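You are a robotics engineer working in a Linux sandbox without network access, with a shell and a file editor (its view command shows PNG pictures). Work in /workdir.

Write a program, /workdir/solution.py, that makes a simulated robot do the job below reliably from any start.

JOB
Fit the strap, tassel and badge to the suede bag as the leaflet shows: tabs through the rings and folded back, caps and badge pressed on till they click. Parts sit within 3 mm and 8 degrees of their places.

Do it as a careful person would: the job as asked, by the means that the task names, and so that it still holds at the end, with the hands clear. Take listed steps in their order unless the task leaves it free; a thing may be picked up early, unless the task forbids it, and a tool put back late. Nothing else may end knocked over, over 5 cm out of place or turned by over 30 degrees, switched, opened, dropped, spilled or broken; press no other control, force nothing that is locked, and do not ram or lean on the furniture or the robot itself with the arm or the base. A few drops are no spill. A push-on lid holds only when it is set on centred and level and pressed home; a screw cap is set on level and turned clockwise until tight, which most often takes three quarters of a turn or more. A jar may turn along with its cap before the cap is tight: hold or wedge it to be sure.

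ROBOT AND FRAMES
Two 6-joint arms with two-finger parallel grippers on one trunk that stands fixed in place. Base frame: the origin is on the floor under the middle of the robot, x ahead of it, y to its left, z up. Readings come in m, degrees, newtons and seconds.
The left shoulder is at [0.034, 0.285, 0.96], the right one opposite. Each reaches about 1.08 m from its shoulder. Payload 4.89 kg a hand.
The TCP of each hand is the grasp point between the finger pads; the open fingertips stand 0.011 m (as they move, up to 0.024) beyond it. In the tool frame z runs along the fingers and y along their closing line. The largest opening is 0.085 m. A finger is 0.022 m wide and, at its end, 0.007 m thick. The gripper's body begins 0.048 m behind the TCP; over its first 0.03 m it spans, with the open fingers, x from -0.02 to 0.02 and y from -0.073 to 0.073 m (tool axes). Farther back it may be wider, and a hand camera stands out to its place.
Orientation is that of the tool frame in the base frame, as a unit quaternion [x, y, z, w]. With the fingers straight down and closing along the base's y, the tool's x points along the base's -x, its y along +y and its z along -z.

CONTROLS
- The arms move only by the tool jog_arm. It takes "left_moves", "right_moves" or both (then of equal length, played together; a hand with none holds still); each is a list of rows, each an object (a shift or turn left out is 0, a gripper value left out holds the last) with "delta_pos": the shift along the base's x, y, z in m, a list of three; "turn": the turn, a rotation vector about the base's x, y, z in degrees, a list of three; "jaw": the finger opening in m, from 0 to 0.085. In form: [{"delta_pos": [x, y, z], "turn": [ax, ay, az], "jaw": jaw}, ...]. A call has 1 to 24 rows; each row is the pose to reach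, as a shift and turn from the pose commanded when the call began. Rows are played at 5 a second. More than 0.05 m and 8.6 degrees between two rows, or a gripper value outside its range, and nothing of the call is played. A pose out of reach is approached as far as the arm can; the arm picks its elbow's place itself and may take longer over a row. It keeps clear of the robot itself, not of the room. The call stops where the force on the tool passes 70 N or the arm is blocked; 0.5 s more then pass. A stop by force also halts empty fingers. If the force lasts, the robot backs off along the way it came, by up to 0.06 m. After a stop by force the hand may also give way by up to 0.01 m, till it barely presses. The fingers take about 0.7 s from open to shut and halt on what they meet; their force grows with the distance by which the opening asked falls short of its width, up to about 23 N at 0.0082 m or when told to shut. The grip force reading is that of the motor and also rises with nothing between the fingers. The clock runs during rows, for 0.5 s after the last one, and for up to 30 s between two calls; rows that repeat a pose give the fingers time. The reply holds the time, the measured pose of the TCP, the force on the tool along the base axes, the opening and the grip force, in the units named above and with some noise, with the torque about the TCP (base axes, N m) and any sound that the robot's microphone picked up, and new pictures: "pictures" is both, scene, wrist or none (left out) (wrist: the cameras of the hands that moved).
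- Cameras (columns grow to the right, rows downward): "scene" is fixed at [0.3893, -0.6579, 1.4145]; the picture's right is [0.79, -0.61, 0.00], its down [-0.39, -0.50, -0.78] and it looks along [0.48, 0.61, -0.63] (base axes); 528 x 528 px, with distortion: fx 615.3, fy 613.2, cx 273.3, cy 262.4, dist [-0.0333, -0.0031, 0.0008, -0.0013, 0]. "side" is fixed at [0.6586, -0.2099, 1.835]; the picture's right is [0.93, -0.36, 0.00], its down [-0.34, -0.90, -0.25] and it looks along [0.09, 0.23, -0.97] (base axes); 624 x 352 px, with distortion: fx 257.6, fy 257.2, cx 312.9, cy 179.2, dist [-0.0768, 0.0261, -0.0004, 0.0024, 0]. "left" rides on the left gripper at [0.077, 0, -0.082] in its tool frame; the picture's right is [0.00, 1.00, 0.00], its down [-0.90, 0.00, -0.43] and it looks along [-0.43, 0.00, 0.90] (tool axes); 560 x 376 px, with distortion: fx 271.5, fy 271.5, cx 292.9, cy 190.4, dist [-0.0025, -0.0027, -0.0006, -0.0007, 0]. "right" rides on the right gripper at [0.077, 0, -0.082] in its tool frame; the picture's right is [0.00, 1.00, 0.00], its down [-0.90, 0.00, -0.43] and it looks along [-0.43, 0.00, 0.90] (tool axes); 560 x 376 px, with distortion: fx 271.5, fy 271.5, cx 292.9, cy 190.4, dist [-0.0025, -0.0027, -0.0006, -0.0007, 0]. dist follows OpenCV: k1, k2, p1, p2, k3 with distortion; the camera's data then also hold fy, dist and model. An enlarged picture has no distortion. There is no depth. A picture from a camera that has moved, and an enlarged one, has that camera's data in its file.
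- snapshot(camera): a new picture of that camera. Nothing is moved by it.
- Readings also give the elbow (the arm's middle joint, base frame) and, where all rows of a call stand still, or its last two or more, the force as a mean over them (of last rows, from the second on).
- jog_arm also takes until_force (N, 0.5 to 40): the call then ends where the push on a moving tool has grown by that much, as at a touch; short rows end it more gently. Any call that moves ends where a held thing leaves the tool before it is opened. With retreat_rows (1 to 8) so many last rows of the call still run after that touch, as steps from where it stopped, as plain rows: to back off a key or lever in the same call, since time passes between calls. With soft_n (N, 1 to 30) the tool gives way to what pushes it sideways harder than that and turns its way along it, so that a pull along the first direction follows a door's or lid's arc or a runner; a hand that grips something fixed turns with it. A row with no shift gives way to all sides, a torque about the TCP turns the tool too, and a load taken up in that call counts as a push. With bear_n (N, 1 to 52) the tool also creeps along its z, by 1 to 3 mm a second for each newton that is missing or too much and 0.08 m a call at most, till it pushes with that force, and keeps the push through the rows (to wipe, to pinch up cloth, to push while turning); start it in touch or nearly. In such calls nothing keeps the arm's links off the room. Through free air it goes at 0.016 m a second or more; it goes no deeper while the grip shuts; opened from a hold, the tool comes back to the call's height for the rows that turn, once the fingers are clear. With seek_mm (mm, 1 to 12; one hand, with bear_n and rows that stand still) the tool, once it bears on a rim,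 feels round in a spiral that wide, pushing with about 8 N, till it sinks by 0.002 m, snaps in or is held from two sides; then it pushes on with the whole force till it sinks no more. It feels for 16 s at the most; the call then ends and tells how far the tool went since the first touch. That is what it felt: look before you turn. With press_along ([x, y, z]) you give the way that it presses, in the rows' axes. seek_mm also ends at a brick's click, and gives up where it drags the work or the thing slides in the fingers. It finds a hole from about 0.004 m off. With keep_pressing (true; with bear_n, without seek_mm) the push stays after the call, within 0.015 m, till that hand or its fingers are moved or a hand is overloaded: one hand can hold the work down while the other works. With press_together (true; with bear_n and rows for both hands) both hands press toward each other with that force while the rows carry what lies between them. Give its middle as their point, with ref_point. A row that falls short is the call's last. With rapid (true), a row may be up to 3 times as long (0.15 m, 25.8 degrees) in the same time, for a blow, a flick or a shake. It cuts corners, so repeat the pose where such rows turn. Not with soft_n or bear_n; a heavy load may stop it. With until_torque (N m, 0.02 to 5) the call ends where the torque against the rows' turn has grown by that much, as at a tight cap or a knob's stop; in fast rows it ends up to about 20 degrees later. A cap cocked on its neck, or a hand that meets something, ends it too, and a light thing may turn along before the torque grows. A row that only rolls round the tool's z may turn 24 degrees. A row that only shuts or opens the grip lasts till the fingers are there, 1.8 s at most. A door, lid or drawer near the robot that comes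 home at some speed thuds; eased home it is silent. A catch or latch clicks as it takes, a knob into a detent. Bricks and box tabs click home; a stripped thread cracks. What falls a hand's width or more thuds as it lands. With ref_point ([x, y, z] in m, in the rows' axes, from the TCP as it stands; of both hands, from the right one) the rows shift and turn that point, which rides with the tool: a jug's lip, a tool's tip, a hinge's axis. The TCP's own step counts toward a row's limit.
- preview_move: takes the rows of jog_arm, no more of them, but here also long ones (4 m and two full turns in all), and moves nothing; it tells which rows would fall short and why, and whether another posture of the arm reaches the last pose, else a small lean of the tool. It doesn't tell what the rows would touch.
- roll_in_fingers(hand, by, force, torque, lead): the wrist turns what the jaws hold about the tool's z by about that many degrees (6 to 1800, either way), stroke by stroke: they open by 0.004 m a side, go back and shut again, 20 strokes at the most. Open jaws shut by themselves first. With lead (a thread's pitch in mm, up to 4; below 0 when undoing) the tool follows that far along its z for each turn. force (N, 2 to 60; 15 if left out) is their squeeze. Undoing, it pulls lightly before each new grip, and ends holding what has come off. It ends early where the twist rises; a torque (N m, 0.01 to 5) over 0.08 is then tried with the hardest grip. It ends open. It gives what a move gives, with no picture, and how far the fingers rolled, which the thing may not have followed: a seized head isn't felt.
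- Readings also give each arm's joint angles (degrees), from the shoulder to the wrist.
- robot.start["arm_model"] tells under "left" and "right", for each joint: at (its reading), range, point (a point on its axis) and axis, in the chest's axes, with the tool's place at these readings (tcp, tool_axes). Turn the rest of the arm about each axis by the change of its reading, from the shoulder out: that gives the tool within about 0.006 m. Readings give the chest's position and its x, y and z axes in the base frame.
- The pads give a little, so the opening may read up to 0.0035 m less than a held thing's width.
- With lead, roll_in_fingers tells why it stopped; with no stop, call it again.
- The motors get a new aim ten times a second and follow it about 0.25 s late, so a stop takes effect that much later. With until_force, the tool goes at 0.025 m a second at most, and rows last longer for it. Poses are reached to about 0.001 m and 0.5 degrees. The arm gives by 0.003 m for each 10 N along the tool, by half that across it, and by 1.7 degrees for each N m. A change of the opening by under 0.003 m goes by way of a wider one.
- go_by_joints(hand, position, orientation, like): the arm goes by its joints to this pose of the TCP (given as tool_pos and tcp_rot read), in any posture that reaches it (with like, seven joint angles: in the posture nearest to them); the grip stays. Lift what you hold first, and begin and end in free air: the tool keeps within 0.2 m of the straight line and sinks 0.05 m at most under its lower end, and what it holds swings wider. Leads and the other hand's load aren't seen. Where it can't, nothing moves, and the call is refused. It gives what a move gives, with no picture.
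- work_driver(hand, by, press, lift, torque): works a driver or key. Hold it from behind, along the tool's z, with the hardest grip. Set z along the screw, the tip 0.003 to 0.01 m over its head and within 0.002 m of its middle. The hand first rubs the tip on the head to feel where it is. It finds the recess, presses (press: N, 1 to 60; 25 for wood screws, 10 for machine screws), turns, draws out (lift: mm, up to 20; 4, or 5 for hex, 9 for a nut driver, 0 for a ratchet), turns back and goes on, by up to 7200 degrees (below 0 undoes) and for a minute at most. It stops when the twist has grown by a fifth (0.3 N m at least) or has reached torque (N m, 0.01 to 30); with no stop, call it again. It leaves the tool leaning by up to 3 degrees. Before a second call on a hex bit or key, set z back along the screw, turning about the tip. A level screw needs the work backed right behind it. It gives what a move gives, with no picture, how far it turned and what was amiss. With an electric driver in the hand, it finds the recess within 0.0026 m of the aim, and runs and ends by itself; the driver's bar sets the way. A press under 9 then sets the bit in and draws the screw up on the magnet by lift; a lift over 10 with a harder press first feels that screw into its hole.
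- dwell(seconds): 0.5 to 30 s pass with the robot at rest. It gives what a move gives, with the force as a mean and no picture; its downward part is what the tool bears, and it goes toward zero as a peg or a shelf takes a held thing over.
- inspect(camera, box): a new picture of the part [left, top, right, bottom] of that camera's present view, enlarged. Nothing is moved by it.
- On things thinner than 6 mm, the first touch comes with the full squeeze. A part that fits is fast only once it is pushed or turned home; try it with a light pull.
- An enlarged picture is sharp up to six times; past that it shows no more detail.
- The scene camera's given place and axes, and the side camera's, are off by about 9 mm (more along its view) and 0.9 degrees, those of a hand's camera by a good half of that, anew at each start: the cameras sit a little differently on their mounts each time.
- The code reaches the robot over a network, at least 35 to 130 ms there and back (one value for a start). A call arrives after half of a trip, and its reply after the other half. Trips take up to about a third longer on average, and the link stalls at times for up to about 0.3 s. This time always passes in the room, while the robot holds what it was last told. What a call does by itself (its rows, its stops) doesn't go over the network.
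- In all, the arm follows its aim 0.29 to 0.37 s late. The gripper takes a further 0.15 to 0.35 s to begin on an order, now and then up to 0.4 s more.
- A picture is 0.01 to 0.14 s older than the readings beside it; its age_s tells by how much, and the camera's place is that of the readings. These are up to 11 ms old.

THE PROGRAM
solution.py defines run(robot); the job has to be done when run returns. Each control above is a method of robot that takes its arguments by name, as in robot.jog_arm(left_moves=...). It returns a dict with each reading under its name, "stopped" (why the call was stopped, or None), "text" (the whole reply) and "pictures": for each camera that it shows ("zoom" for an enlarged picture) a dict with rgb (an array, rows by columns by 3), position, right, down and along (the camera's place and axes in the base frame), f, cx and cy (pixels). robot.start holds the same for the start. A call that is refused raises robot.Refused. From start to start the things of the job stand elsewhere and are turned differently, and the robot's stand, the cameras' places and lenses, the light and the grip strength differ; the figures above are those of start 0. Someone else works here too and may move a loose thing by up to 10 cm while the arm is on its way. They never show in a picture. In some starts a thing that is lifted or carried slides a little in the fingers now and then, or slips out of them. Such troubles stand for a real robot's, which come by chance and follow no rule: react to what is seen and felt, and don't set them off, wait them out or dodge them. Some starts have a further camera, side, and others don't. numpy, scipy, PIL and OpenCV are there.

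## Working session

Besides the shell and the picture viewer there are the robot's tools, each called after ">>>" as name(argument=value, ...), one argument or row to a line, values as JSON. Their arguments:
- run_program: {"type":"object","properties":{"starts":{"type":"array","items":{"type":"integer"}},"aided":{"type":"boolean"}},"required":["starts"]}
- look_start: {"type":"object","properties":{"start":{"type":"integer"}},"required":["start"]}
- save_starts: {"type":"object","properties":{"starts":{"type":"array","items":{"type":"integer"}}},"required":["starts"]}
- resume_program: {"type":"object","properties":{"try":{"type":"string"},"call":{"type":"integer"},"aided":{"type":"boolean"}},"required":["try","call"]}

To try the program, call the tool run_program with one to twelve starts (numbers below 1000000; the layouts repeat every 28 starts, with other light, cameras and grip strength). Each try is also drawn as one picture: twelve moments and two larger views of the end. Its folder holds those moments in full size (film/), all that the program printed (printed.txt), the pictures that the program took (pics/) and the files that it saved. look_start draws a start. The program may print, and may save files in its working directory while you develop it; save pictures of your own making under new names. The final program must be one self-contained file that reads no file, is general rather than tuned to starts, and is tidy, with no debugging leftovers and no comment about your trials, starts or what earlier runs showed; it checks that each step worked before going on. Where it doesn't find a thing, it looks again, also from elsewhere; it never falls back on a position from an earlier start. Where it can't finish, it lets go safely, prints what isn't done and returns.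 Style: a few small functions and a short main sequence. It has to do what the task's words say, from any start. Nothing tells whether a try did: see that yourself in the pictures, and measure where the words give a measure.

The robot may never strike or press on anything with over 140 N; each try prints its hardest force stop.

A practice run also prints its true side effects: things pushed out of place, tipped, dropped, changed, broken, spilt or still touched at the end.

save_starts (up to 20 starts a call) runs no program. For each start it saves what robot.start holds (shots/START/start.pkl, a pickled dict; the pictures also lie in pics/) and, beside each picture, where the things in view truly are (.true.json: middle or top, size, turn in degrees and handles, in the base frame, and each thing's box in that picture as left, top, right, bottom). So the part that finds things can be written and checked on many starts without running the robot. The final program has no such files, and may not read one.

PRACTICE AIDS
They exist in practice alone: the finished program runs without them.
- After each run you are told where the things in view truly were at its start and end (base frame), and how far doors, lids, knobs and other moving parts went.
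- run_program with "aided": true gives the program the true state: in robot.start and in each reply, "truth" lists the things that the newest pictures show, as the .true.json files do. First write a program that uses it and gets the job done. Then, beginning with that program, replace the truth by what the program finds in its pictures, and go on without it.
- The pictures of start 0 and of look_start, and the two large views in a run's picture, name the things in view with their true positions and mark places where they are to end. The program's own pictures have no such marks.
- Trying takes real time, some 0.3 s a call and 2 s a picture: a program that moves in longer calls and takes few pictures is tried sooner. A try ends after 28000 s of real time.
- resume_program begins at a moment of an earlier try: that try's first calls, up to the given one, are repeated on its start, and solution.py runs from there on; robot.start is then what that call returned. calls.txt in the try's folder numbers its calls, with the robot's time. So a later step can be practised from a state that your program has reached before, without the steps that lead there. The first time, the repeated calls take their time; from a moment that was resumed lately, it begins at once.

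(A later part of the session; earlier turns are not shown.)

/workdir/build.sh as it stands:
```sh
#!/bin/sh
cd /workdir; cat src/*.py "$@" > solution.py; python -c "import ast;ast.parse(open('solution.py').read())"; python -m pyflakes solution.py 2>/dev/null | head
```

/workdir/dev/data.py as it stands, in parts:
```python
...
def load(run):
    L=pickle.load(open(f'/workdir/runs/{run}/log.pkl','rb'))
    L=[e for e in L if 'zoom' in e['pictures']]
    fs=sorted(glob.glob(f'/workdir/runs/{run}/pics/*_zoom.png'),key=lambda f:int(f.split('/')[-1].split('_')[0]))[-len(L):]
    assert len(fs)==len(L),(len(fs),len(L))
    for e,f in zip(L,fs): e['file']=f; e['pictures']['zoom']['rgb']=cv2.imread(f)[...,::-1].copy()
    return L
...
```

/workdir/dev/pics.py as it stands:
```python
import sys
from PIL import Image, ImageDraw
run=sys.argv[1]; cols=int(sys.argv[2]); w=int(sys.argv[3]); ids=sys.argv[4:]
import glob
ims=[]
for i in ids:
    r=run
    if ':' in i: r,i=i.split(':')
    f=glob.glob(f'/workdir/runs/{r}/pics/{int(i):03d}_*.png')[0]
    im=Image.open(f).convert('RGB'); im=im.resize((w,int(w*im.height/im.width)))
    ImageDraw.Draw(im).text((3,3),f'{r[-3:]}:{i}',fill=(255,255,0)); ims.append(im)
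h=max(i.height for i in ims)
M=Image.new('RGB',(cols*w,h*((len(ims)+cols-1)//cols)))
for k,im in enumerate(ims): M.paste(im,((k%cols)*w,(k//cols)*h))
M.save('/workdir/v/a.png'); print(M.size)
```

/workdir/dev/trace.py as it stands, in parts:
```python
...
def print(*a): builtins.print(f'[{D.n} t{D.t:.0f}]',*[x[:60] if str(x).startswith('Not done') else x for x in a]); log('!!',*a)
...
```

>>> run_program(
  starts=[141,142,143,144,145,146,147,148,149,150,151,152],
)

```text
start 141: the program ran to its end; ended at 831 s after 518 calls; force stops 0; side effects: none; picture: runs/035_start141/film.png
truly, at the start (base frame, m): tan suede bag middle [0.767, 0.021, 0.775], turned -81.0 degrees; red tassel middle [0.626, -0.215, 0.751], turned 21.0 degrees; strap ring middle [0.677, 0.346, 0.745], turned -179.0 degrees; strap ring middle [0.763, 0.273, 0.745], turned -153.0 degrees; rivet cap middle [0.698, -0.246, 0.754], turned -86.0 degrees; rivet cap middle [0.907, -0.324, 0.745], turned 97.0 degrees; rivet cap middle [0.891, -0.215, 0.747], turned 163.0 degrees; rivet cap middle [0.725, -0.418, 0.754], turned -170.0 degrees; rivet cap middle [0.814, -0.251, 0.754], turned -20.0 degrees; brass badge middle [0.78, -0.37, 0.761], turned -90.0 degrees; rivet board middle [0.768, -0.32, 0.749], turned -90.0 degrees; middle leather tab middle [0.791, 0.025, 0.821], turned to 0.0 degrees (shut 90.0, open 0.0); left leather tab middle [0.824, 0.121, 0.831], turned to -0.0 degrees (shut 90.0, open 0.0); looped shoulder strap middle [0.761, 0.227, 0.757], its own corners [[0.665, 0.329, 0.745], [0.781, 0.264, 0.746], [0.759, 0.253, 0.746], [0.689, 0.33, 0.745]], 75% lying open; right leather tab middle [0.85, -0.057, 0.831], turned to -0.0 degrees (shut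 90.0, open 0.0)
truly, at the end (base frame, m): tan suede bag middle [0.757, -0.015, 0.775], turned -8.0 degrees; red tassel middle [0.755, -0.027, 0.803], turned 173.0 degrees; strap ring middle [0.679, 0.093, 0.801], turned -8.0 degrees; strap ring middle [0.859, 0.07, 0.801], turned -11.0 degrees; rivet cap middle [0.852, 0.022, 0.81], turned -56.0 degrees; rivet cap middle [0.671, 0.024, 0.81], turned -9.0 degrees; rivet cap middle [0.763, 0.033, 0.811], turned 155.0 degrees; rivet cap middle [0.674, 0.046, 0.81], turned -107.0 degrees; rivet cap middle [0.849, 0.0, 0.81], turned 52.0 degrees; brass badge middle [0.825, -0.066, 0.8], turned -7.0 degrees
truly, parts that move: middle leather tab turns from 90 (shut) to 0 (open) degrees: 0 at the start, -0.6 to 90 on the way, 90 at the end; left leather tab turns from 90 (shut) to 0 (open) degrees: -0 at the start, -0 to 90 on the way, 89.9 at the end; right leather tab turns from 90 (shut) to 0 (open) degrees: -0 at the start, -0 to 90 on the way, 90 at the end
Strap, tassel and badge are fitted.

start 142: the program ran to its end; ended at 733 s after 445 calls; force stops 0; side effects: none; picture: runs/035_start142/film.png
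truly, at the start (base frame, m): tan suede bag middle [0.747, -0.043, 0.775], turned -100.0 degrees; red tassel middle [0.668, -0.437, 0.756], turned 49.0 degrees; strap ring middle [0.698, 0.322, 0.745], turned 19.0 degrees; strap ring middle [0.793, 0.218, 0.745], turned -5.0 degrees; rivet cap middle [0.733, -0.246, 0.745], turned -85.0 degrees; rivet cap middle [0.797, -0.361, 0.754], turned 49.0 degrees; rivet cap middle [0.826, -0.246, 0.745], turned 40.0 degrees; rivet cap middle [0.783, -0.456, 0.754], turned 107.0 degrees; rivet cap middle [0.778, -0.51, 0.754], turned 15.0 degrees; brass badge middle [0.739, -0.459, 0.761], turned -106.0 degrees; right leather tab middle [0.802, -0.144, 0.831], turned to 0.0 degrees (shut 90.0, open 0.0); rivet board middle [0.741, -0.408, 0.749], turned -106.0 degrees; left leather tab middle [0.832, 0.034, 0.831], turned to 0.0 degrees (shut 90.0, open 0.0); middle leather tab middle [0.771, -0.047, 0.821], turned to -0.0 degrees (shut 90.0, open 0.0)
truly, at the end (base frame, m): tan suede bag middle [0.743, -0.037, 0.775], turned 0.0 degrees; red tassel middle [0.742, -0.049, 0.803], turned 179.0 degrees; strap ring middle [0.652, 0.06, 0.801], turned 2.0 degrees; strap ring middle [0.833, 0.061, 0.801], turned -3.0 degrees; rivet cap middle [0.653, 0.013, 0.81], turned -43.0 degrees; rivet cap middle [0.653, -0.009, 0.81], turned -20.0 degrees; rivet cap middle [0.743, 0.012, 0.81], turned 56.0 degrees; rivet cap middle [0.833, -0.009, 0.81], turned -153.0 degrees; rivet cap middle [0.833, 0.013, 0.81], turned 45.0 degrees; brass badge middle [0.818, -0.078, 0.8], turned 0.0 degrees
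truly, parts that move: right leather tab turns from 90 (shut) to 0 (open) degrees: 0 at the start, 0 to 90 on the way, 90 at the end; left leather tab turns from 90 (shut) to 0 (open) degrees: 0 at the start, 0 to 90 on the way, 89.9 at the end; middle leather tab turns from 90 (shut) to 0 (open) degrees: -0 at the start, -0.1 to 90 on the way, 90 at the end
Strap, tassel and badge are fitted.

start 143: the program ran to its end; ended at 1129 s after 705 calls; force stops 0; side effects: none; picture: runs/035_start143/film.png
truly, at the start (base frame, m): tan suede bag middle [0.796, 0.072, 0.775], turned -180.0 degrees; red tassel middle [0.678, -0.215, 0.756], turned -65.0 degrees; strap ring middle [0.618, 0.411, 0.745], turned -66.0 degrees; strap ring middle [0.593, 0.197, 0.745], turned -4.0 degrees; rivet cap middle [0.917, -0.115, 0.745], turned 73.0 degrees; rivet cap middle [0.843, -0.383, 0.745], turned -112.0 degrees; rivet cap middle [0.889, -0.155, 0.747], turned 94.0 degrees; rivet cap middle [0.892, -0.393, 0.745], turned -174.0 degrees; rivet cap middle [0.858, -0.246, 0.754], turned 8.0 degrees; brass badge middle [0.773, -0.265, 0.761], turned -77.0 degrees; rivet board middle [0.75, -0.219, 0.749], turned -77.0 degrees; looped shoulder strap middle [0.681, 0.373, 0.751], its own corners [[0.637, 0.406, 0.745], [0.582, 0.214, 0.745], [0.606, 0.212, 0.746], [0.628, 0.428, 0.745]], 81% lying open; right leather tab middle [0.707, 0.001, 0.831], turned to 0.0 degrees (shut 90.0, open 0.0); middle leather tab middle [0.797, 0.047, 0.821], turned to -0.0 degrees (shut 90.0, open 0.0); left leather tab middle [0.887, 0.001, 0.831], turned to 0.0 degrees (shut 90.0, open 0.0)
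truly, at the end (base frame, m): tan suede bag middle [0.759, 0.044, 0.775], turned 0.0 degrees; red tassel middle [0.759, 0.032, 0.803], turned -179.0 degrees; strap ring middle [0.669, 0.14, 0.801], turned 0.0 degrees; strap ring middle [0.849, 0.14, 0.801], turned -3.0 degrees; rivet cap middle [0.849, 0.094, 0.81], turned 87.0 degrees; rivet cap middle [0.669, 0.071, 0.81], turned -51.0 degrees; rivet cap middle [0.669, 0.093, 0.81], turned 75.0 degrees; rivet cap middle [0.849, 0.072, 0.81], turned -136.0 degrees; rivet cap middle [0.759, 0.092, 0.81], turned 36.0 degrees; brass badge middle [0.834, 0.003, 0.8], turned 0.0 degrees; looped shoulder strap middle [0.76, 0.271, 0.769], its own corners [[0.681, 0.156, 0.8], [0.838, 0.157, 0.8], [0.862, 0.156, 0.8], [0.657, 0.155, 0.8]], 97% lying open
truly, parts that move: right leather tab turns from 90 (shut) to 0 (open) degrees: 0 at the start, 0 to 90 on the way, 89.9 at the end; middle leather tab turns from 90 (shut) to 0 (open) degrees: -0 at the start, -0.8 to 90 on the way, 90 at the end; left leather tab turns from 90 (shut) to 0 (open) degrees: 0 at the start, 0 to 90 on the way, 90 at the end
press on the badge: the badge slipped out of the fingers
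press on the badge: the fingers cannot get at the badge
press on the badge: something keeps the fingers from the badge
press on the badge: the badge is no longer where it was
Strap, tassel and badge are fitted.

start 144: the program ran to its end; ended at 834 s after 531 calls; force stops 0; side effects: none; picture: runs/035_start144/film.png
truly, at the start (base frame, m): tan suede bag middle [0.774, 0.112, 0.775], turned 1.0 degrees; red tassel middle [0.747, -0.113, 0.747], turned -133.0 degrees; strap ring middle [0.811, 0.607, 0.745], turned 141.0 degrees; strap ring middle [0.663, 0.403, 0.756], turned 120.0 degrees; rivet cap middle [0.997, -0.236, 0.745], turned -175.0 degrees; rivet cap middle [0.925, -0.173, 0.745], turned 19.0 degrees; rivet cap middle [0.961, -0.252, 0.745], turned 80.0 degrees; rivet cap middle [0.756, -0.386, 0.745], turned -146.0 degrees; rivet cap middle [0.911, -0.059, 0.745], turned 171.0 degrees; brass badge middle [0.805, -0.318, 0.761], turned -91.0 degrees; left leather tab middle [0.683, 0.181, 0.831], turned to 0.0 degrees (shut 90.0, open 0.0); middle leather tab middle [0.773, 0.136, 0.821], turned to -0.0 degrees (shut 90.0, open 0.0); right leather tab middle [0.863, 0.184, 0.831], turned to 0.0 degrees (shut 90.0, open 0.0); looped shoulder strap middle [0.767, 0.452, 0.754], its own corners [[0.792, 0.602, 0.745], [0.67, 0.416, 0.743], [0.668, 0.42, 0.766], [0.811, 0.587, 0.746]], 67% lying open; rivet board middle [0.794, -0.268, 0.749], turned -91.0 degrees
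truly, at the end (base frame, m): tan suede bag middle [0.756, 0.071, 0.775], turned -9.0 degrees; red tassel middle [0.753, 0.059, 0.803], turned 173.0 degrees; strap ring middle [0.682, 0.181, 0.801], turned -9.0 degrees; strap ring middle [0.861, 0.154, 0.801], turned -11.0 degrees; rivet cap middle [0.853, 0.106, 0.81], turned -146.0 degrees; rivet cap middle [0.764, 0.119, 0.81], turned 46.0 degrees; rivet cap middle [0.675, 0.134, 0.81], turned 55.0 degrees; rivet cap middle [0.672, 0.112, 0.81], turned -149.0 degrees; rivet cap middle [0.85, 0.085, 0.81], turned 179.0 degrees; brass badge middle [0.824, 0.019, 0.8], turned -8.0 degrees; left leather tab middle [0.674, 0.127, 0.803], turned to 90.0 degrees (shut 90.0, open 0.0); looped shoulder strap middle [0.794, 0.297, 0.77], its own corners [[0.697, 0.195, 0.8], [0.852, 0.172, 0.8], [0.876, 0.167, 0.8], [0.673, 0.199, 0.8]], 100% lying open
truly, parts that move: left leather tab turns from 90 (shut) to 0 (open) degrees: 0 at the start, 0 to 90 on the way, 90 at the end; middle leather tab turns from 90 (shut) to 0 (open) degrees: -0 at the start, -0.4 to 90 on the way, 90 at the end; right leather tab turns from 90 (shut) to 0 (open) degrees: 0 at the start, 0 to 90 on the way, 90 at the end
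Strap, tassel and badge are fitted.

start 145: the program ran to its end; ended at 815 s after 543 calls; force stops 0; side effects: none; picture: runs/035_start145/film.png
truly, at the start (base frame, m): tan suede bag middle [0.859, 0.032, 0.775], turned -16.0 degrees; red tassel middle [0.976, -0.292, 0.747], turned 63.0 degrees; strap ring middle [0.629, 0.322, 0.745], turned -33.0 degrees; strap ring middle [0.682, 0.239, 0.745], turned -67.0 degrees; rivet cap middle [0.836, -0.398, 0.754], turned -47.0 degrees; rivet cap middle [0.608, -0.167, 0.745], turned -147.0 degrees; rivet cap middle [0.741, -0.436, 0.745], turned 59.0 degrees; rivet cap middle [0.741, -0.174, 0.747], turned 179.0 degrees; rivet cap middle [0.801, -0.35, 0.754], turned -5.0 degrees; brass badge middle [0.758, -0.356, 0.761], turned -95.0 degrees; left leather tab middle [0.791, 0.124, 0.831], turned to 0.0 degrees (shut 90.0, open 0.0); middle leather tab middle [0.866, 0.056, 0.821], turned to -0.0 degrees (shut 90.0, open 0.0); rivet board middle [0.751, -0.305, 0.749], turned -95.0 degrees; looped shoulder strap middle [0.757, 0.364, 0.75], its own corners [[0.648, 0.329, 0.745], [0.692, 0.256, 0.745], [0.701, 0.234, 0.745], [0.627, 0.342, 0.745]], 90% lying open; right leather tab middle [0.965, 0.076, 0.831], turned to 0.0 degrees (shut 90.0, open 0.0)
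truly, at the end (base frame, m): tan suede bag middle [0.735, 0.081, 0.775], turned 1.0 degrees; red tassel middle [0.734, 0.07, 0.803], turned -178.0 degrees; strap ring middle [0.644, 0.177, 0.801], turned 4.0 degrees; strap ring middle [0.825, 0.179, 0.801], turned -4.0 degrees; rivet cap middle [0.645, 0.108, 0.81], turned -56.0 degrees; rivet cap middle [0.825, 0.132, 0.81], turned -115.0 degrees; rivet cap middle [0.825, 0.11, 0.81], turned 114.0 degrees; rivet cap middle [0.735, 0.13, 0.81], turned -139.0 degrees; rivet cap middle [0.645, 0.13, 0.81], turned 57.0 degrees; brass badge middle [0.811, 0.04, 0.8], turned 1.0 degrees; looped shoulder strap middle [0.737, 0.307, 0.768], its own corners [[0.655, 0.194, 0.8], [0.814, 0.196, 0.8], [0.838, 0.194, 0.8], [0.631, 0.192, 0.8]], 95% lying open; left leather tab middle [0.645, 0.123, 0.803], turned to 89.9 degrees (shut 90.0, open 0.0)
truly, parts that move: left leather tab turns from 90 (shut) to 0 (open) degrees: 0 at the start, 0 to 90 on the way, 89.9 at the end; middle leather tab turns from 90 (shut) to 0 (open) degrees: -0 at the start, -1.5 to 90 on the way, 90 at the end; right leather tab turns from 90 (shut) to 0 (open) degrees: 0 at the start, 0 to 90 on the way, 89.9 at the end
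press on the cap of the middle tab: no loose cap is to be seen
Strap, tassel and badge are fitted.

start 146: the program ran to its end; ended at 785 s after 488 calls; force stops 0; side effects: none; picture: runs/035_start146/film.png
truly, at the start (base frame, m): tan suede bag middle [0.866, -0.186, 0.775], turned -64.0 degrees; red tassel middle [0.724, -0.584, 0.756], turned 59.0 degrees; strap ring middle [0.83, 0.244, 0.745], turned -102.0 degrees; strap ring middle [0.713, 0.077, 0.745], turned 74.0 degrees; rivet cap middle [0.745, -0.467, 0.754], turned 71.0 degrees; rivet cap middle [0.807, -0.44, 0.754], turned -160.0 degrees; rivet cap middle [0.856, -0.383, 0.747], turned -166.0 degrees; rivet cap middle [0.924, -0.55, 0.745], turned 152.0 degrees; rivet cap middle [0.597, -0.319, 0.745], turned -115.0 degrees; brass badge middle [0.811, -0.581, 0.761], turned -77.0 degrees; looped shoulder strap middle [0.745, 0.192, 0.757], its own corners [[0.843, 0.229, 0.745], [0.695, 0.07, 0.745], [0.701, 0.093, 0.745], [0.848, 0.253, 0.745]], 99% lying open; left leather tab middle [0.889, -0.074, 0.831], turned to 0.0 degrees (shut 90.0, open 0.0)
truly, at the end (base frame, m): tan suede bag middle [0.738, -0.081, 0.775], turned 0.0 degrees; red tassel middle [0.739, -0.092, 0.803], turned -180.0 degrees; strap ring middle [0.648, 0.016, 0.801], turned 1.0 degrees; strap ring middle [0.829, 0.016, 0.801], turned -4.0 degrees; rivet cap middle [0.828, -0.031, 0.81], turned 124.0 degrees; rivet cap middle [0.648, -0.053, 0.81], turned -107.0 degrees; rivet cap middle [0.738, -0.032, 0.81], turned -100.0 degrees; rivet cap middle [0.828, -0.053, 0.81], turned 74.0 degrees; rivet cap middle [0.648, -0.031, 0.81], turned -83.0 degrees; brass badge middle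 [0.814, -0.122, 0.8], turned 0.0 degrees
truly, parts that move: left leather tab turns from 90 (shut) to 0 (open) degrees: 0 at the start, 0 to 90 on the way, 90 at the end; middle leather tab turns from 90 (shut) to 0 (open) degrees: -0 at the start, -0.7 to 90 on the way, 90 at the end; right leather tab turns from 90 (shut) to 0 (open) degrees: 0 at the start, 0 to 90 on the way, 89.9 at the end
hang the strap: the strap ring slipped out of the fingers
Strap, tassel and badge are fitted.

start 147: the program ran to its end; ended at 745 s after 446 calls; force stops 0; side effects: none; picture: runs/035_start147/film.png
truly, at the start (base frame, m): tan suede bag middle [0.9, -0.088, 0.775], turned 94.0 degrees; red tassel middle [0.671, -0.134, 0.747], turned -161.0 degrees; strap ring middle [0.686, 0.378, 0.745], turned 9.0 degrees; strap ring middle [0.764, 0.318, 0.745], turned 122.0 degrees; rivet cap middle [0.744, -0.247, 0.745], turned -30.0 degrees; rivet cap middle [0.97, -0.278, 0.745], turned 150.0 degrees; rivet cap middle [0.745, -0.145, 0.745], turned 176.0 degrees; rivet cap middle [0.998, -0.4, 0.745], turned 59.0 degrees; rivet cap middle [0.851, -0.369, 0.754], turned 97.0 degrees; brass badge middle [0.798, -0.465, 0.761], turned -99.0 degrees; rivet board middle [0.795, -0.414, 0.749], turned -99.0 degrees; looped shoulder strap middle [0.643, 0.303, 0.766], its own corners [[0.695, 0.395, 0.745], [0.757, 0.3, 0.745], [0.744, 0.32, 0.745], [0.672, 0.392, 0.745]], 100% lying open; left leather tab middle [0.837, -0.183, 0.831], turned to 0.0 degrees (shut 90.0, open 0.0); right leather tab middle [0.823, -0.003, 0.831], turned to 0.0 degrees (shut 90.0, open 0.0)
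truly, at the end (base frame, m): tan suede bag middle [0.781, 0.04, 0.775], turned -10.0 degrees; red tassel middle [0.779, 0.028, 0.803], turned 171.0 degrees; strap ring middle [0.709, 0.15, 0.801], turned -7.0 degrees; strap ring middle [0.886, 0.12, 0.801], turned -11.0 degrees; rivet cap middle [0.697, 0.082, 0.81], turned 16.0 degrees; rivet cap middle [0.878, 0.074, 0.81], turned -179.0 degrees; rivet cap middle [0.874, 0.052, 0.81], turned -170.0 degrees; rivet cap middle [0.701, 0.104, 0.81], turned 98.0 degrees; rivet cap middle [0.789, 0.088, 0.81], turned 135.0 degrees; brass badge middle [0.848, -0.013, 0.8], turned -10.0 degrees
truly, parts that move: left leather tab turns from 90 (shut) to 0 (open) degrees: 0 at the start, 0 to 90 on the way, 89.9 at the end; right leather tab turns from 90 (shut) to 0 (open) degrees: 0 at the start, 0 to 90 on the way, 89.9 at the end; middle leather tab turns from 90 (shut) to 0 (open) degrees: -0 at the start, -0.5 to 90 on the way, 90 at the end
Strap, tassel and badge are fitted.

start 148: the program ran to its end; ended at 1026 s after 589 calls; force stops 0; side effects: none; picture: runs/035_start148/film.png
truly, at the start (base frame, m): tan suede bag middle [0.851, 0.073, 0.775], turned 178.0 degrees; red tassel middle [0.652, -0.214, 0.756], turned 108.0 degrees; strap ring middle [0.75, 0.505, 0.745], turned 159.0 degrees; strap ring middle [0.661, 0.3, 0.745], turned -166.0 degrees; rivet cap middle [0.894, -0.103, 0.745], turned -77.0 degrees; rivet cap middle [0.923, -0.151, 0.745], turned -171.0 degrees; rivet cap middle [0.852, -0.171, 0.754], turned 109.0 degrees; rivet cap middle [0.881, -0.357, 0.745], turned -46.0 degrees; rivet cap middle [0.695, -0.285, 0.754], turned -67.0 degrees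; brass badge middle [0.756, -0.234, 0.761], turned -82.0 degrees; looped shoulder strap middle [0.691, 0.293, 0.76], its own corners [[0.733, 0.494, 0.745], [0.677, 0.288, 0.746], [0.653, 0.282, 0.746], [0.755, 0.485, 0.745]], 79% lying open; rivet board middle [0.737, -0.186, 0.749], turned -82.0 degrees; right leather tab middle [0.758, 0.006, 0.831], turned to -0.0 degrees (shut 90.0, open 0.0)
truly, at the end (base frame, m): tan suede bag middle [0.749, 0.062, 0.775], turned 1.0 degrees; red tassel middle [0.75, 0.05, 0.803], turned -179.0 degrees; strap ring middle [0.657, 0.157, 0.801], turned 4.0 degrees; strap ring middle [0.838, 0.159, 0.801], turned -1.0 degrees; rivet cap middle [0.839, 0.091, 0.81], turned -57.0 degrees; rivet cap middle [0.659, 0.11, 0.81], turned -129.0 degrees; rivet cap middle [0.749, 0.11, 0.81], turned 134.0 degrees; rivet cap middle [0.659, 0.088, 0.81], turned 16.0 degrees; rivet cap middle [0.839, 0.113, 0.81], turned -32.0 degrees; brass badge middle [0.825, 0.022, 0.8], turned 0.0 degrees; looped shoulder strap middle [0.742, 0.288, 0.769], its own corners [[0.668, 0.174, 0.8], [0.826, 0.176, 0.8], [0.85, 0.175, 0.8], [0.644, 0.172, 0.8]], 93% lying open
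truly, parts that move: right leather tab turns from 90 (shut) to 0 (open) degrees: -0 at the start, -0 to 90 on the way, 89.9 at the end; middle leather tab turns from 90 (shut) to 0 (open) degrees: 0 at the start, -0.4 to 90 on the way, 90 at the end; left leather tab turns from 90 (shut) to 0 (open) degrees: -0 at the start, -25 to 90 on the way, 89.9 at the end
hang the strap: the strap ring is no longer where it was
hang the strap: something keeps the fingers from the strap ring
hang the strap: the strap is too tangled to follow
Strap, tassel and badge are fitted.

start 149: the program ran to its end; ended at 777 s after 457 calls; force stops 0; side effects: none; picture: runs/035_start149/film.png
truly, at the start (base frame, m): tan suede bag middle [0.858, -0.072, 0.775], turned -151.0 degrees; red tassel middle [0.723, -0.536, 0.756], turned -112.0 degrees; strap ring middle [0.649, 0.312, 0.746], turned -73.0 degrees; strap ring middle [0.676, 0.252, 0.745], turned 84.0 degrees; rivet cap middle [0.683, -0.422, 0.754], turned -62.0 degrees; rivet cap middle [0.852, -0.368, 0.754], turned -175.0 degrees; rivet cap middle [0.967, -0.335, 0.745], turned 140.0 degrees; rivet cap middle [0.694, -0.303, 0.745], turned 96.0 degrees; rivet cap middle [0.822, -0.299, 0.745], turned -156.0 degrees; brass badge middle [0.825, -0.489, 0.761], turned -81.0 degrees; right leather tab middle [0.813, -0.177, 0.831], turned to 0.0 degrees (shut 90.0, open 0.0); looped shoulder strap middle [0.6, 0.275, 0.656], its own corners [[0.637, 0.296, 0.746], [0.659, 0.241, 0.745], [0.661, 0.265, 0.746], [0.63, 0.318, 0.746]], 51% lying open; rivet board middle [0.805, -0.441, 0.749], turned -81.0 degrees; middle leather tab middle [0.87, -0.093, 0.821], turned to -0.0 degrees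 (shut 90.0, open 0.0)
truly, at the end (base frame, m): tan suede bag middle [0.781, 0.007, 0.775], turned 0.0 degrees; red tassel middle [0.781, -0.006, 0.803], turned -179.0 degrees; strap ring middle [0.692, 0.104, 0.801], turned 2.0 degrees; strap ring middle [0.871, 0.105, 0.801], turned -1.0 degrees; rivet cap middle [0.691, 0.035, 0.81], turned -9.0 degrees; rivet cap middle [0.781, 0.055, 0.81], turned -140.0 degrees; rivet cap middle [0.691, 0.057, 0.81], turned 174.0 degrees; rivet cap middle [0.871, 0.056, 0.81], turned 117.0 degrees; rivet cap middle [0.871, 0.034, 0.81], turned -106.0 degrees; brass badge middle [0.856, -0.035, 0.8], turned -1.0 degrees
truly, parts that move: right leather tab turns from 90 (shut) to 0 (open) degrees: 0 at the start, 0 to 90 on the way, 90 at the end; middle leather tab turns from 90 (shut) to 0 (open) degrees: -0 at the start, -15.4 to 90 on the way, 90 at the end; left leather tab turns from 90 (shut) to 0 (open) degrees: 0 at the start, 0 to 90 on the way, 89.9 at the end
Strap, tassel and badge are fitted.

start 150: the program ran to its end; ended at 883 s after 514 calls; force stops 0; side effects: none; picture: runs/035_start150/film.png
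truly, at the start (base frame, m): tan suede bag middle [0.766, -0.098, 0.775], turned -90.0 degrees; red tassel middle [0.634, -0.484, 0.758], turned 76.0 degrees; strap ring middle [0.718, 0.326, 0.745], turned -139.0 degrees; strap ring middle [0.709, 0.167, 0.745], turned 171.0 degrees; rivet cap middle [0.905, -0.325, 0.745], turned -65.0 degrees; rivet cap middle [0.858, -0.546, 0.745], turned 155.0 degrees; rivet cap middle [0.824, -0.278, 0.745], turned -102.0 degrees; rivet cap middle [0.866, -0.505, 0.754], turned -115.0 degrees; rivet cap middle [0.924, -0.262, 0.745], turned -114.0 degrees; brass badge middle [0.761, -0.458, 0.761], turned -91.0 degrees; left leather tab middle [0.837, -0.009, 0.831], turned to 0.0 degrees (shut 90.0, open 0.0); looped shoulder strap middle [0.778, 0.149, 0.758], its own corners [[0.719, 0.306, 0.745], [0.718, 0.149, 0.745], [0.695, 0.153, 0.746], [0.737, 0.321, 0.745]], 96% lying open; middle leather tab middle [0.791, -0.098, 0.821], turned to -0.0 degrees (shut 90.0, open 0.0); rivet board middle [0.75, -0.408, 0.749], turned -91.0 degrees; right leather tab middle [0.836, -0.188, 0.831], turned to 0.0 degrees (shut 90.0, open 0.0)
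truly, at the end (base frame, m): tan suede bag middle [0.737, -0.125, 0.775], turned 20.0 degrees; red tassel middle [0.74, -0.137, 0.803], turned -159.0 degrees; strap ring middle [0.62, -0.063, 0.801], turned 20.0 degrees; strap ring middle [0.79, -0.005, 0.801], turned 17.0 degrees; rivet cap middle [0.635, -0.109, 0.81], turned 6.0 degrees; rivet cap middle [0.721, -0.08, 0.81], turned -173.0 degrees; rivet cap middle [0.805, -0.048, 0.81], turned -118.0 degrees; rivet cap middle [0.812, -0.069, 0.81], turned -63.0 degrees; rivet cap middle [0.643, -0.13, 0.81], turned 176.0 degrees; brass badge middle [0.821, -0.139, 0.8], turned 19.0 degrees; left leather tab middle [0.638, -0.115, 0.803], turned to 90.0 degrees (shut 90.0, open 0.0)
truly, parts that move: left leather tab turns from 90 (shut) to 0 (open) degrees: 0 at the start, 0 to 90 on the way, 90 at the end; middle leather tab turns from 90 (shut) to 0 (open) degrees: -0 at the start, -0.4 to 90 on the way, 90 at the end; right leather tab turns from 90 (shut) to 0 (open) degrees: 0 at the start, 0 to 90 on the way, 89.9 at the end
hang the tassel: the right hand did not get through: stopped in row 13 (right hand): the force on the tool changed by as much as was asked; the commanded pose now lies on the row's line, as far along as the tool got
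Strap, tassel and badge are fitted.

start 151: the program ran to its end; ended at 1078 s after 605 calls; force stops 0; side effects: none; picture: runs/035_start151/film.png
truly, at the start (base frame, m): tan suede bag middle [0.744, 0.077, 0.775], turned -90.0 degrees; red tassel middle [0.768, -0.235, 0.756], turned 76.0 degrees; strap ring middle [0.753, 0.432, 0.745], turned -5.0 degrees; strap ring middle [0.679, 0.372, 0.749], turned 45.0 degrees; rivet cap middle [0.9, -0.035, 0.745], turned 177.0 degrees; rivet cap middle [0.894, -0.129, 0.754], turned -136.0 degrees; rivet cap middle [0.878, -0.415, 0.745], turned 16.0 degrees; rivet cap middle [0.603, -0.001, 0.745], turned 45.0 degrees; rivet cap middle [1.003, -0.259, 0.745], turned 64.0 degrees; brass badge middle [0.847, -0.287, 0.761], turned -72.0 degrees; left leather tab middle [0.815, 0.167, 0.831], turned to 0.0 degrees (shut 90.0, open 0.0); middle leather tab middle [0.769, 0.077, 0.821], turned to -0.0 degrees (shut 90.0, open 0.0); looped shoulder strap middle [0.688, 0.521, 0.754], its own corners [[0.766, 0.447, 0.746], [0.66, 0.375, 0.746], [0.676, 0.391, 0.753], [0.742, 0.449, 0.745]], 100% lying open; rivet board middle [0.821, -0.243, 0.749], turned -72.0 degrees; right leather tab middle [0.815, -0.013, 0.831], turned to 0.0 degrees (shut 90.0, open 0.0)
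truly, at the end (base frame, m): tan suede bag middle [0.714, 0.134, 0.775], turned -10.0 degrees; red tassel middle [0.712, 0.121, 0.803], turned 169.0 degrees; strap ring middle [0.642, 0.246, 0.801], turned -10.0 degrees; strap ring middle [0.821, 0.213, 0.801], turned -13.0 degrees; rivet cap middle [0.808, 0.145, 0.81], turned -160.0 degrees; rivet cap middle [0.723, 0.181, 0.81], turned -105.0 degrees; rivet cap middle [0.631, 0.177, 0.81], turned 99.0 degrees; rivet cap middle [0.812, 0.166, 0.81], turned 43.0 degrees; rivet cap middle [0.635, 0.198, 0.81], turned 114.0 degrees; brass badge middle [0.781, 0.079, 0.8], turned -11.0 degrees; left leather tab middle [0.633, 0.192, 0.803], turned to 90.0 degrees (shut 90.0, open 0.0); middle leather tab middle [0.722, 0.176, 0.803], turned to 90.0 degrees (shut 90.0, open 0.0); looped shoulder strap middle [0.754, 0.358, 0.769], its own corners [[0.657, 0.26, 0.8], [0.812, 0.231, 0.8], [0.836, 0.226, 0.8], [0.633, 0.264, 0.8]], 100% lying open
truly, parts that move: left leather tab turns from 90 (shut) to 0 (open) degrees: 0 at the start, -25 to 90 on the way, 90 at the end; middle leather tab turns from 90 (shut) to 0 (open) degrees: -0 at the start, -0.3 to 90 on the way, 90 at the end; right leather tab turns from 90 (shut) to 0 (open) degrees: 0 at the start, 0 to 90 on the way, 90 at the end
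hang the strap: the strap ring is not on its tab
hang the strap: no loose strap ring is to be seen
hang the tassel: the tassel slipped out of the fingers
Strap, tassel and badge are fitted.

start 152: the program ran to its end; ended at 1076 s after 650 calls; force stops 0; side effects: none; picture: runs/035_start152/film.png
truly, at the start (base frame, m): tan suede bag middle [0.838, -0.017, 0.775], turned 106.0 degrees; red tassel middle [0.865, -0.316, 0.753], turned -89.0 degrees; strap ring middle [0.787, 0.46, 0.745], turned -117.0 degrees; strap ring middle [0.695, 0.254, 0.745], turned -101.0 degrees; rivet cap middle [0.747, -0.209, 0.747], turned -158.0 degrees; rivet cap middle [0.78, -0.409, 0.754], turned 143.0 degrees; rivet cap middle [0.641, -0.318, 0.754], turned -14.0 degrees; rivet cap middle [0.695, -0.289, 0.754], turned 33.0 degrees; rivet cap middle [0.814, -0.434, 0.745], turned -97.0 degrees; brass badge middle [0.733, -0.367, 0.761], turned -88.0 degrees; rivet board middle [0.72, -0.317, 0.749], turned -88.0 degrees; right leather tab middle [0.745, 0.051, 0.831], turned to 0.0 degrees (shut 90.0, open 0.0); left leather tab middle [0.794, -0.123, 0.831], turned to 0.0 degrees (shut 90.0, open 0.0); middle leather tab middle [0.814, -0.023, 0.821], turned to -0.0 degrees (shut 90.0, open 0.0)
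truly, at the end (base frame, m): tan suede bag middle [0.718, 0.086, 0.775], turned -9.0 degrees; red tassel middle [0.865, -0.316, 0.753], turned -89.0 degrees; strap ring middle [0.643, 0.196, 0.801], turned -7.0 degrees; strap ring middle [0.823, 0.166, 0.801], turned -14.0 degrees; rivet cap middle [0.741, -0.103, 0.758], turned -81.0 degrees; rivet cap middle [0.809, 0.11, 0.809], turned 30.0 degrees; rivet cap middle [0.819, 0.125, 0.812], turned -110.0 degrees; rivet cap middle [0.716, -0.533, 0.747], turned 159.0 degrees; brass badge middle [0.733, -0.367, 0.761], turned -88.0 degrees; left leather tab middle [0.636, 0.142, 0.803], turned to 90.0 degrees (shut 90.0, open 0.0); looped shoulder strap middle [0.755, 0.309, 0.768], its own corners [[0.657, 0.211, 0.8], [0.815, 0.184, 0.8], [0.839, 0.178, 0.8], [0.634, 0.214, 0.8]], 99% lying open; rivet board middle [0.72, -0.317, 0.749], turned -88.0 degrees; middle leather tab middle [0.723, 0.114, 0.821], turned to 14.6 degrees (shut 90.0, open 0.0)
truly, parts that move: right leather tab turns from 90 (shut) to 0 (open) degrees: 0 at the start, 0 to 90 on the way, 90 at the end; left leather tab turns from 90 (shut) to 0 (open) degrees: 0 at the start, 0 to 90 on the way, 90 at the end; middle leather tab turns from 90 (shut) to 0 (open) degrees: -0 at the start, -0.8 to 14.6 on the way, 14.6 at the end
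press on cap 1 of the right-hand tab: the cap did not click
press on cap 1 of the right-hand tab: the cap did not click
press on cap 1 of the right-hand tab: something keeps the fingers from the cap
press on cap 1 of the right-hand tab: the cap slipped out of the fingers
press on cap 1 of the right-hand tab: the cap did not click
press on cap 1 of the right-hand tab: the cap did not click
press on cap 1 of the right-hand tab: the cap did not click
press on cap 1 of the right-hand tab: the place of the cap is not to be seen
press on cap 1 of the right-hand tab: the place of the cap is not to be seen
Not done: press on cap 1 of the right-hand tab; press on cap 2 of the right-hand tab; press on cap 1 of the left-hand tab; press on cap 2 of the left-hand tab; hang the tassel; fold the middle tab; align the tassel; check the middle tab; press on the cap of the middle tab; press on the badge; check the tassel's place; check the strap rings' places; check the caps and the badge
```

```bash
cd /workdir/dev; cat > near.py <<'E'
import sys,glob,json,numpy as np
run=sys.argv[1]; p=np.array(eval(sys.argv[2])); 
for f in sorted(glob.glob(f'/workdir/runs/{run}/pics/*_zoom.json')):
    c=json.load(open(f)); d=p-c['position']; z=d@c['along']
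    if z>0 and c['f']/z>float(sys.argv[3]) and abs(d@c['right'])<0.02 and abs(d@c['down'])<0.02: print(f.split('/')[-1][:3],end=' ')
E
L=$(python near.py 035_start152 "(0.815,0.12,0.81)" 5000); echo $L; python pics.py 035_start152 4 380 $(echo $L | cut -d' ' -f1-16)
```

```text
231 246 255 256 258 260 302 313 322 323 342 344 346 437 447 456 462 521 533 541 545 582 593 601 608 666 695
(1520, 1016)
```

View /workdir/v/a.png

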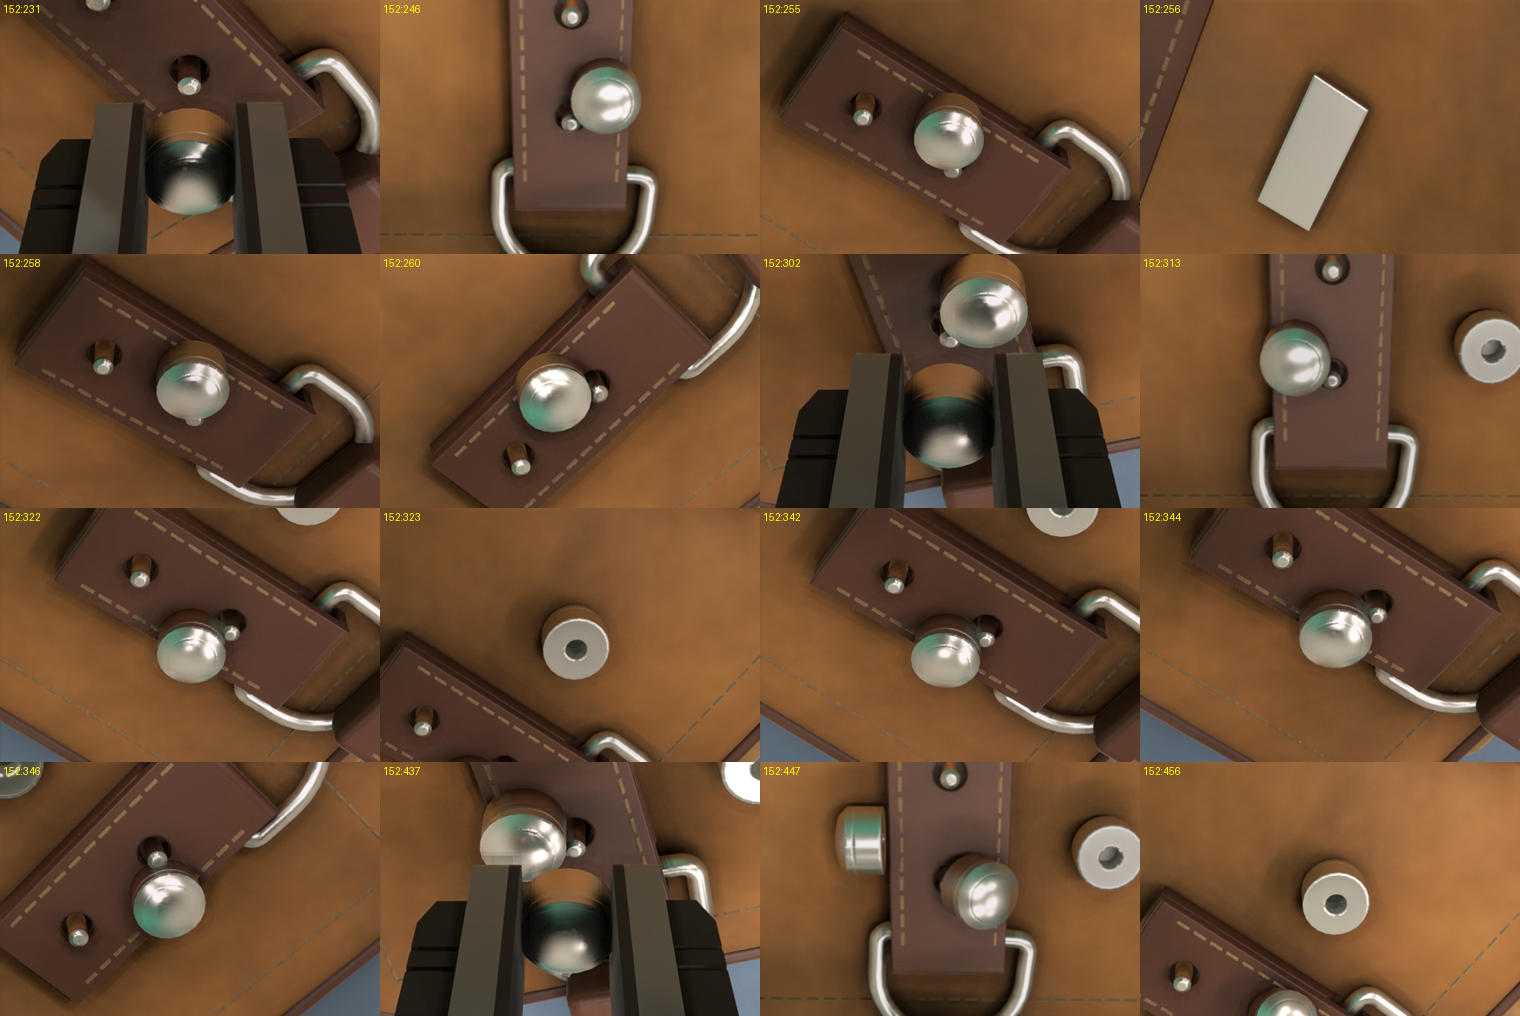

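```bash
cd /workdir; ./build.sh dev/trace.py
```

```text
(no output)
```

>>> run_program(
  starts=[152,141],
  aided=true,
)

```text
start 152: the program ran to its end; ended at 1023 s after 620 calls; force stops 0; side effects: none; picture: runs/036_start152/film.png
truly, at the start (base frame, m): tan suede bag middle [0.838, -0.017, 0.775], turned 106.0 degrees; red tassel middle [0.865, -0.316, 0.753], turned -89.0 degrees; strap ring middle [0.787, 0.46, 0.745], turned -117.0 degrees; strap ring middle [0.695, 0.254, 0.745], turned -101.0 degrees; rivet cap middle [0.747, -0.209, 0.747], turned -158.0 degrees; rivet cap middle [0.78, -0.409, 0.754], turned 143.0 degrees; rivet cap middle [0.641, -0.318, 0.754], turned -14.0 degrees; rivet cap middle [0.695, -0.289, 0.754], turned 33.0 degrees; rivet cap middle [0.814, -0.434, 0.745], turned -97.0 degrees; brass badge middle [0.733, -0.367, 0.761], turned -88.0 degrees; rivet board middle [0.72, -0.317, 0.749], turned -88.0 degrees; right leather tab middle [0.745, 0.051, 0.831], turned to 0.0 degrees (shut 90.0, open 0.0); left leather tab middle [0.794, -0.123, 0.831], turned to 0.0 degrees (shut 90.0, open 0.0); middle leather tab middle [0.814, -0.023, 0.821], turned to -0.0 degrees (shut 90.0, open 0.0)
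truly, at the end (base frame, m): tan suede bag middle [0.729, 0.08, 0.775], turned -13.0 degrees; red tassel middle [0.727, 0.069, 0.803], turned 167.0 degrees; strap ring middle [0.663, 0.195, 0.801], turned -13.0 degrees; strap ring middle [0.84, 0.154, 0.801], turned -15.0 degrees; rivet cap middle [0.648, 0.127, 0.81], turned -62.0 degrees; rivet cap middle [0.828, 0.108, 0.81], turned 119.0 degrees; rivet cap middle [0.653, 0.148, 0.81], turned 31.0 degrees; rivet cap middle [0.823, 0.087, 0.81], turned 80.0 degrees; rivet cap middle [0.74, 0.127, 0.81], turned 110.0 degrees; brass badge middle [0.793, 0.023, 0.8], turned -13.0 degrees; left leather tab middle [0.651, 0.142, 0.803], turned to 90.0 degrees (shut 90.0, open 0.0); looped shoulder strap middle [0.78, 0.302, 0.77], its own corners [[0.678, 0.208, 0.8], [0.832, 0.172, 0.8], [0.855, 0.166, 0.8], [0.654, 0.213, 0.8]], 99% lying open; rivet board middle [0.72, -0.317, 0.749], turned -88.0 degrees
truly, parts that move: right leather tab turns from 90 (shut) to 0 (open) degrees: 0 at the start, -0.1 to 90 on the way, 89.9 at the end; left leather tab turns from 90 (shut) to 0 (open) degrees: 0 at the start, 0 to 90 on the way, 90 at the end; middle leather tab turns from 90 (shut) to 0 (open) degrees: -0 at the start, -0.7 to 90 on the way, 90 at the end
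[152 t265] hang the strap: no loose strap ring is to be seen
[620 t1022] Strap, tassel and badge are fitted.
[620 t1022] real 869 pics 189

start 141: the program ran to its end; ended at 790 s after 494 calls; force stops 0; side effects: none; picture: runs/036_start141/film.png
truly, at the start (base frame, m): tan suede bag middle [0.767, 0.021, 0.775], turned -81.0 degrees; red tassel middle [0.626, -0.215, 0.751], turned 21.0 degrees; strap ring middle [0.677, 0.346, 0.745], turned -179.0 degrees; strap ring middle [0.763, 0.273, 0.745], turned -153.0 degrees; rivet cap middle [0.698, -0.246, 0.754], turned -86.0 degrees; rivet cap middle [0.907, -0.324, 0.745], turned 97.0 degrees; rivet cap middle [0.891, -0.215, 0.747], turned 163.0 degrees; rivet cap middle [0.725, -0.418, 0.754], turned -170.0 degrees; rivet cap middle [0.814, -0.251, 0.754], turned -20.0 degrees; brass badge middle [0.78, -0.37, 0.761], turned -90.0 degrees; rivet board middle [0.768, -0.32, 0.749], turned -90.0 degrees; middle leather tab middle [0.791, 0.025, 0.821], turned to 0.0 degrees (shut 90.0, open 0.0); left leather tab middle [0.824, 0.121, 0.831], turned to -0.0 degrees (shut 90.0, open 0.0); looped shoulder strap middle [0.761, 0.227, 0.757], its own corners [[0.665, 0.329, 0.745], [0.781, 0.264, 0.746], [0.759, 0.253, 0.746], [0.689, 0.33, 0.745]], 75% lying open; right leather tab middle [0.85, -0.057, 0.831], turned to -0.0 degrees (shut 90.0, open 0.0)
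truly, at the end (base frame, m): tan suede bag middle [0.758, -0.007, 0.775], turned -4.0 degrees; red tassel middle [0.757, -0.019, 0.803], turned 177.0 degrees; strap ring middle [0.673, 0.095, 0.801], turned 0.0 degrees; strap ring middle [0.853, 0.085, 0.801], turned -5.0 degrees; rivet cap middle [0.851, 0.037, 0.81], turned -54.0 degrees; rivet cap middle [0.761, 0.042, 0.81], turned 121.0 degrees; rivet cap middle [0.671, 0.048, 0.809], turned 171.0 degrees; rivet cap middle [0.85, 0.015, 0.81], turned -134.0 degrees; rivet cap middle [0.67, 0.026, 0.81], turned 54.0 degrees; brass badge middle [0.83, -0.053, 0.8], turned -3.0 degrees
truly, parts that move: middle leather tab turns from 90 (shut) to 0 (open) degrees: 0 at the start, -0.5 to 90 on the way, 90 at the end; left leather tab turns from 90 (shut) to 0 (open) degrees: -0 at the start, -0 to 90 on the way, 90 at the end; right leather tab turns from 90 (shut) to 0 (open) degrees: -0 at the start, -0 to 90 on the way, 90 at the end
[494 t790] Strap, tassel and badge are fitted.
[494 t790] real 720 pics 144
```

```bash
cd /workdir/dev; grep -n "calibrate" ../runs/036_start152/trace.txt | cut -c1-200; awk '/===== press on cap 1 of the right/,/===== hang the tassel/' ../runs/036_start152/trace.txt | grep "check_grip\|way_to_seat\| \. \|=====\|search\|aim" | grep -A9 "check_grip" | sed 's/  */ /g' | cut -c1-170 | head -44
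```

```text
12:9 t18  calibrate  (-0.7 2.3 3.4)(841.9 -15.3 796.0)y-254.3t0TRUE bag (-0.6 4.2 -21.0)y0t0
20:16 t36  calibrate  (0.1 -0.7 -9.6)(841.5 -15.4 796.0)y-254.1t0TRUE bag (-0.6 3.9 -21.0)y0t0
296 t529 check_grip TRUE d(-0.5 -0.4 -0.3)y119.0t0
296 t529 search 0.53 (828.0 108.3 796.0)y-12.9t0
300 t535 aim 
301 t537 . r (826.1 106.0 831.8) F [-0.3, -0.5, 1.0] w 0.014 stopped in row 9 (right hand): F
302 t540 . r (825.6 106.3 830.8) F [-0.1, 0.4, 9.2] w 0.014 heard: snap
307 t550 search 0.55 (728.2 76.6 796.0)y-13.1t0
308 t550 search 0.71 (828.0 108.7 810.5)y-11.3t0
312 t560 . l (828.5 108.2 838.1) F [-4.2, 1.8, 15.9] w 0.0
313 t561 . l (828.2 109.4 840.9) F [1.0, -0.1, -1.3] w 0.0021 stopped in row 1 (left hand): the held thing left the tool; the commanded pose is now the measured one
315 t564 ===== press on cap 2 of the right-hand tab
--
338 t592 check_grip TRUE d(0.1 0.0 -0.2)y79.0t0
338 t592 search 0.43 (822.8 87.0 796.0)y-12.8t0
342 t598 aim 
343 t600 . r (823.0 84.3 831.5) F [-0.4, 1.2, 0.6] w 0.0142 stopped in row 8 (right hand): F
344 t603 . r (822.8 84.7 830.1) F [-4.2, -1.9, 0.2] w 0.0142 heard: snap stopped in row 9 (right hand): F
349 t614 search 0.50 (728.2 76.5 796.0)y-13.1t0
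350 t614 search 0.71 (823.0 87.1 810.5)y-15.1t0
355 t625 . l (823.1 86.8 838.3) F [-0.1, 0.2, 3.2] w 0.0 stopped in row 12 (left hand): F
356 t626 . l (822.1 87.0 844.9) F [-0.8, -0.4, -0.3] w 0.0019 stopped in row 1 (left hand): the held thing left the tool; the commanded pose is now the measured one
358 t629 ===== press on cap 1 of the left-hand tab
--
377 t652 check_grip TRUE d(-0.4 -0.0 0.6)y31.0t0
377 t652 search 0.51 (652.4 148.5 796.0)y-12.9t0
380 t657 aim 
381 t660 . r (652.6 147.8 831.2) F [0.7, -0.2, 1.0] w 0.0135 stopped in row 8 (right hand): F
382 t662 . r (652.2 148.3 830.0) F [0.2, -5.7, 12.1] w 0.0135 heard: snap
387 t673 search 0.58 (728.1 75.7 796.0)y-13.0t0
388 t673 search 0.74 (652.6 148.4 810.5)y-12.9t0
393 t683 . l (653.2 148.3 838.4) F [-1.8, 0.8, 3.7] w 0.0 stopped in row 12 (left hand): F
394 t684 . l (652.9 148.4 845.4) F [0.4, -0.7, 0.1] w 0.0019 stopped in row 1 (left hand): the held thing left the tool; the commanded pose is now the measured one
396 t687 ===== press on cap 2 of the left-hand tab
--
448 t750 check_grip TRUE d(-0.6 0.0 0.4)y-63.0t0
448 t750 search 0.51 (647.7 126.9 796.0)y-12.8t0
452 t756 aim 
453 t759 . r (645.5 123.2 831.5) F [2.2, 2.2, 0.2] w 0.0141 stopped in row 9 (right hand): F
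454 t762 . r (645.9 123.6 829.8) F [0.4, 0.2, 0.9] w 0.0141 heard: snap stopped in row 9 (right hand): F
459 t771 search 0.49 (728.1 75.7 796.0)y-13.0t0
460 t771 search 0.75 (647.6 126.9 810.5)y-15.7t0
465 t782 . l (646.9 127.2 838.2) F [-0.5, -0.9, 2.3] w 0.0 stopped in row 12 (left hand): F
466 t783 . l (648.2 127.5 842.5) F [-0.2, 0.6, -0.1] w 0.0019 stopped in row 1 (left hand): the held thing left the tool; the commanded pose is now the measured one
468 t785 ===== hang the tassel
```

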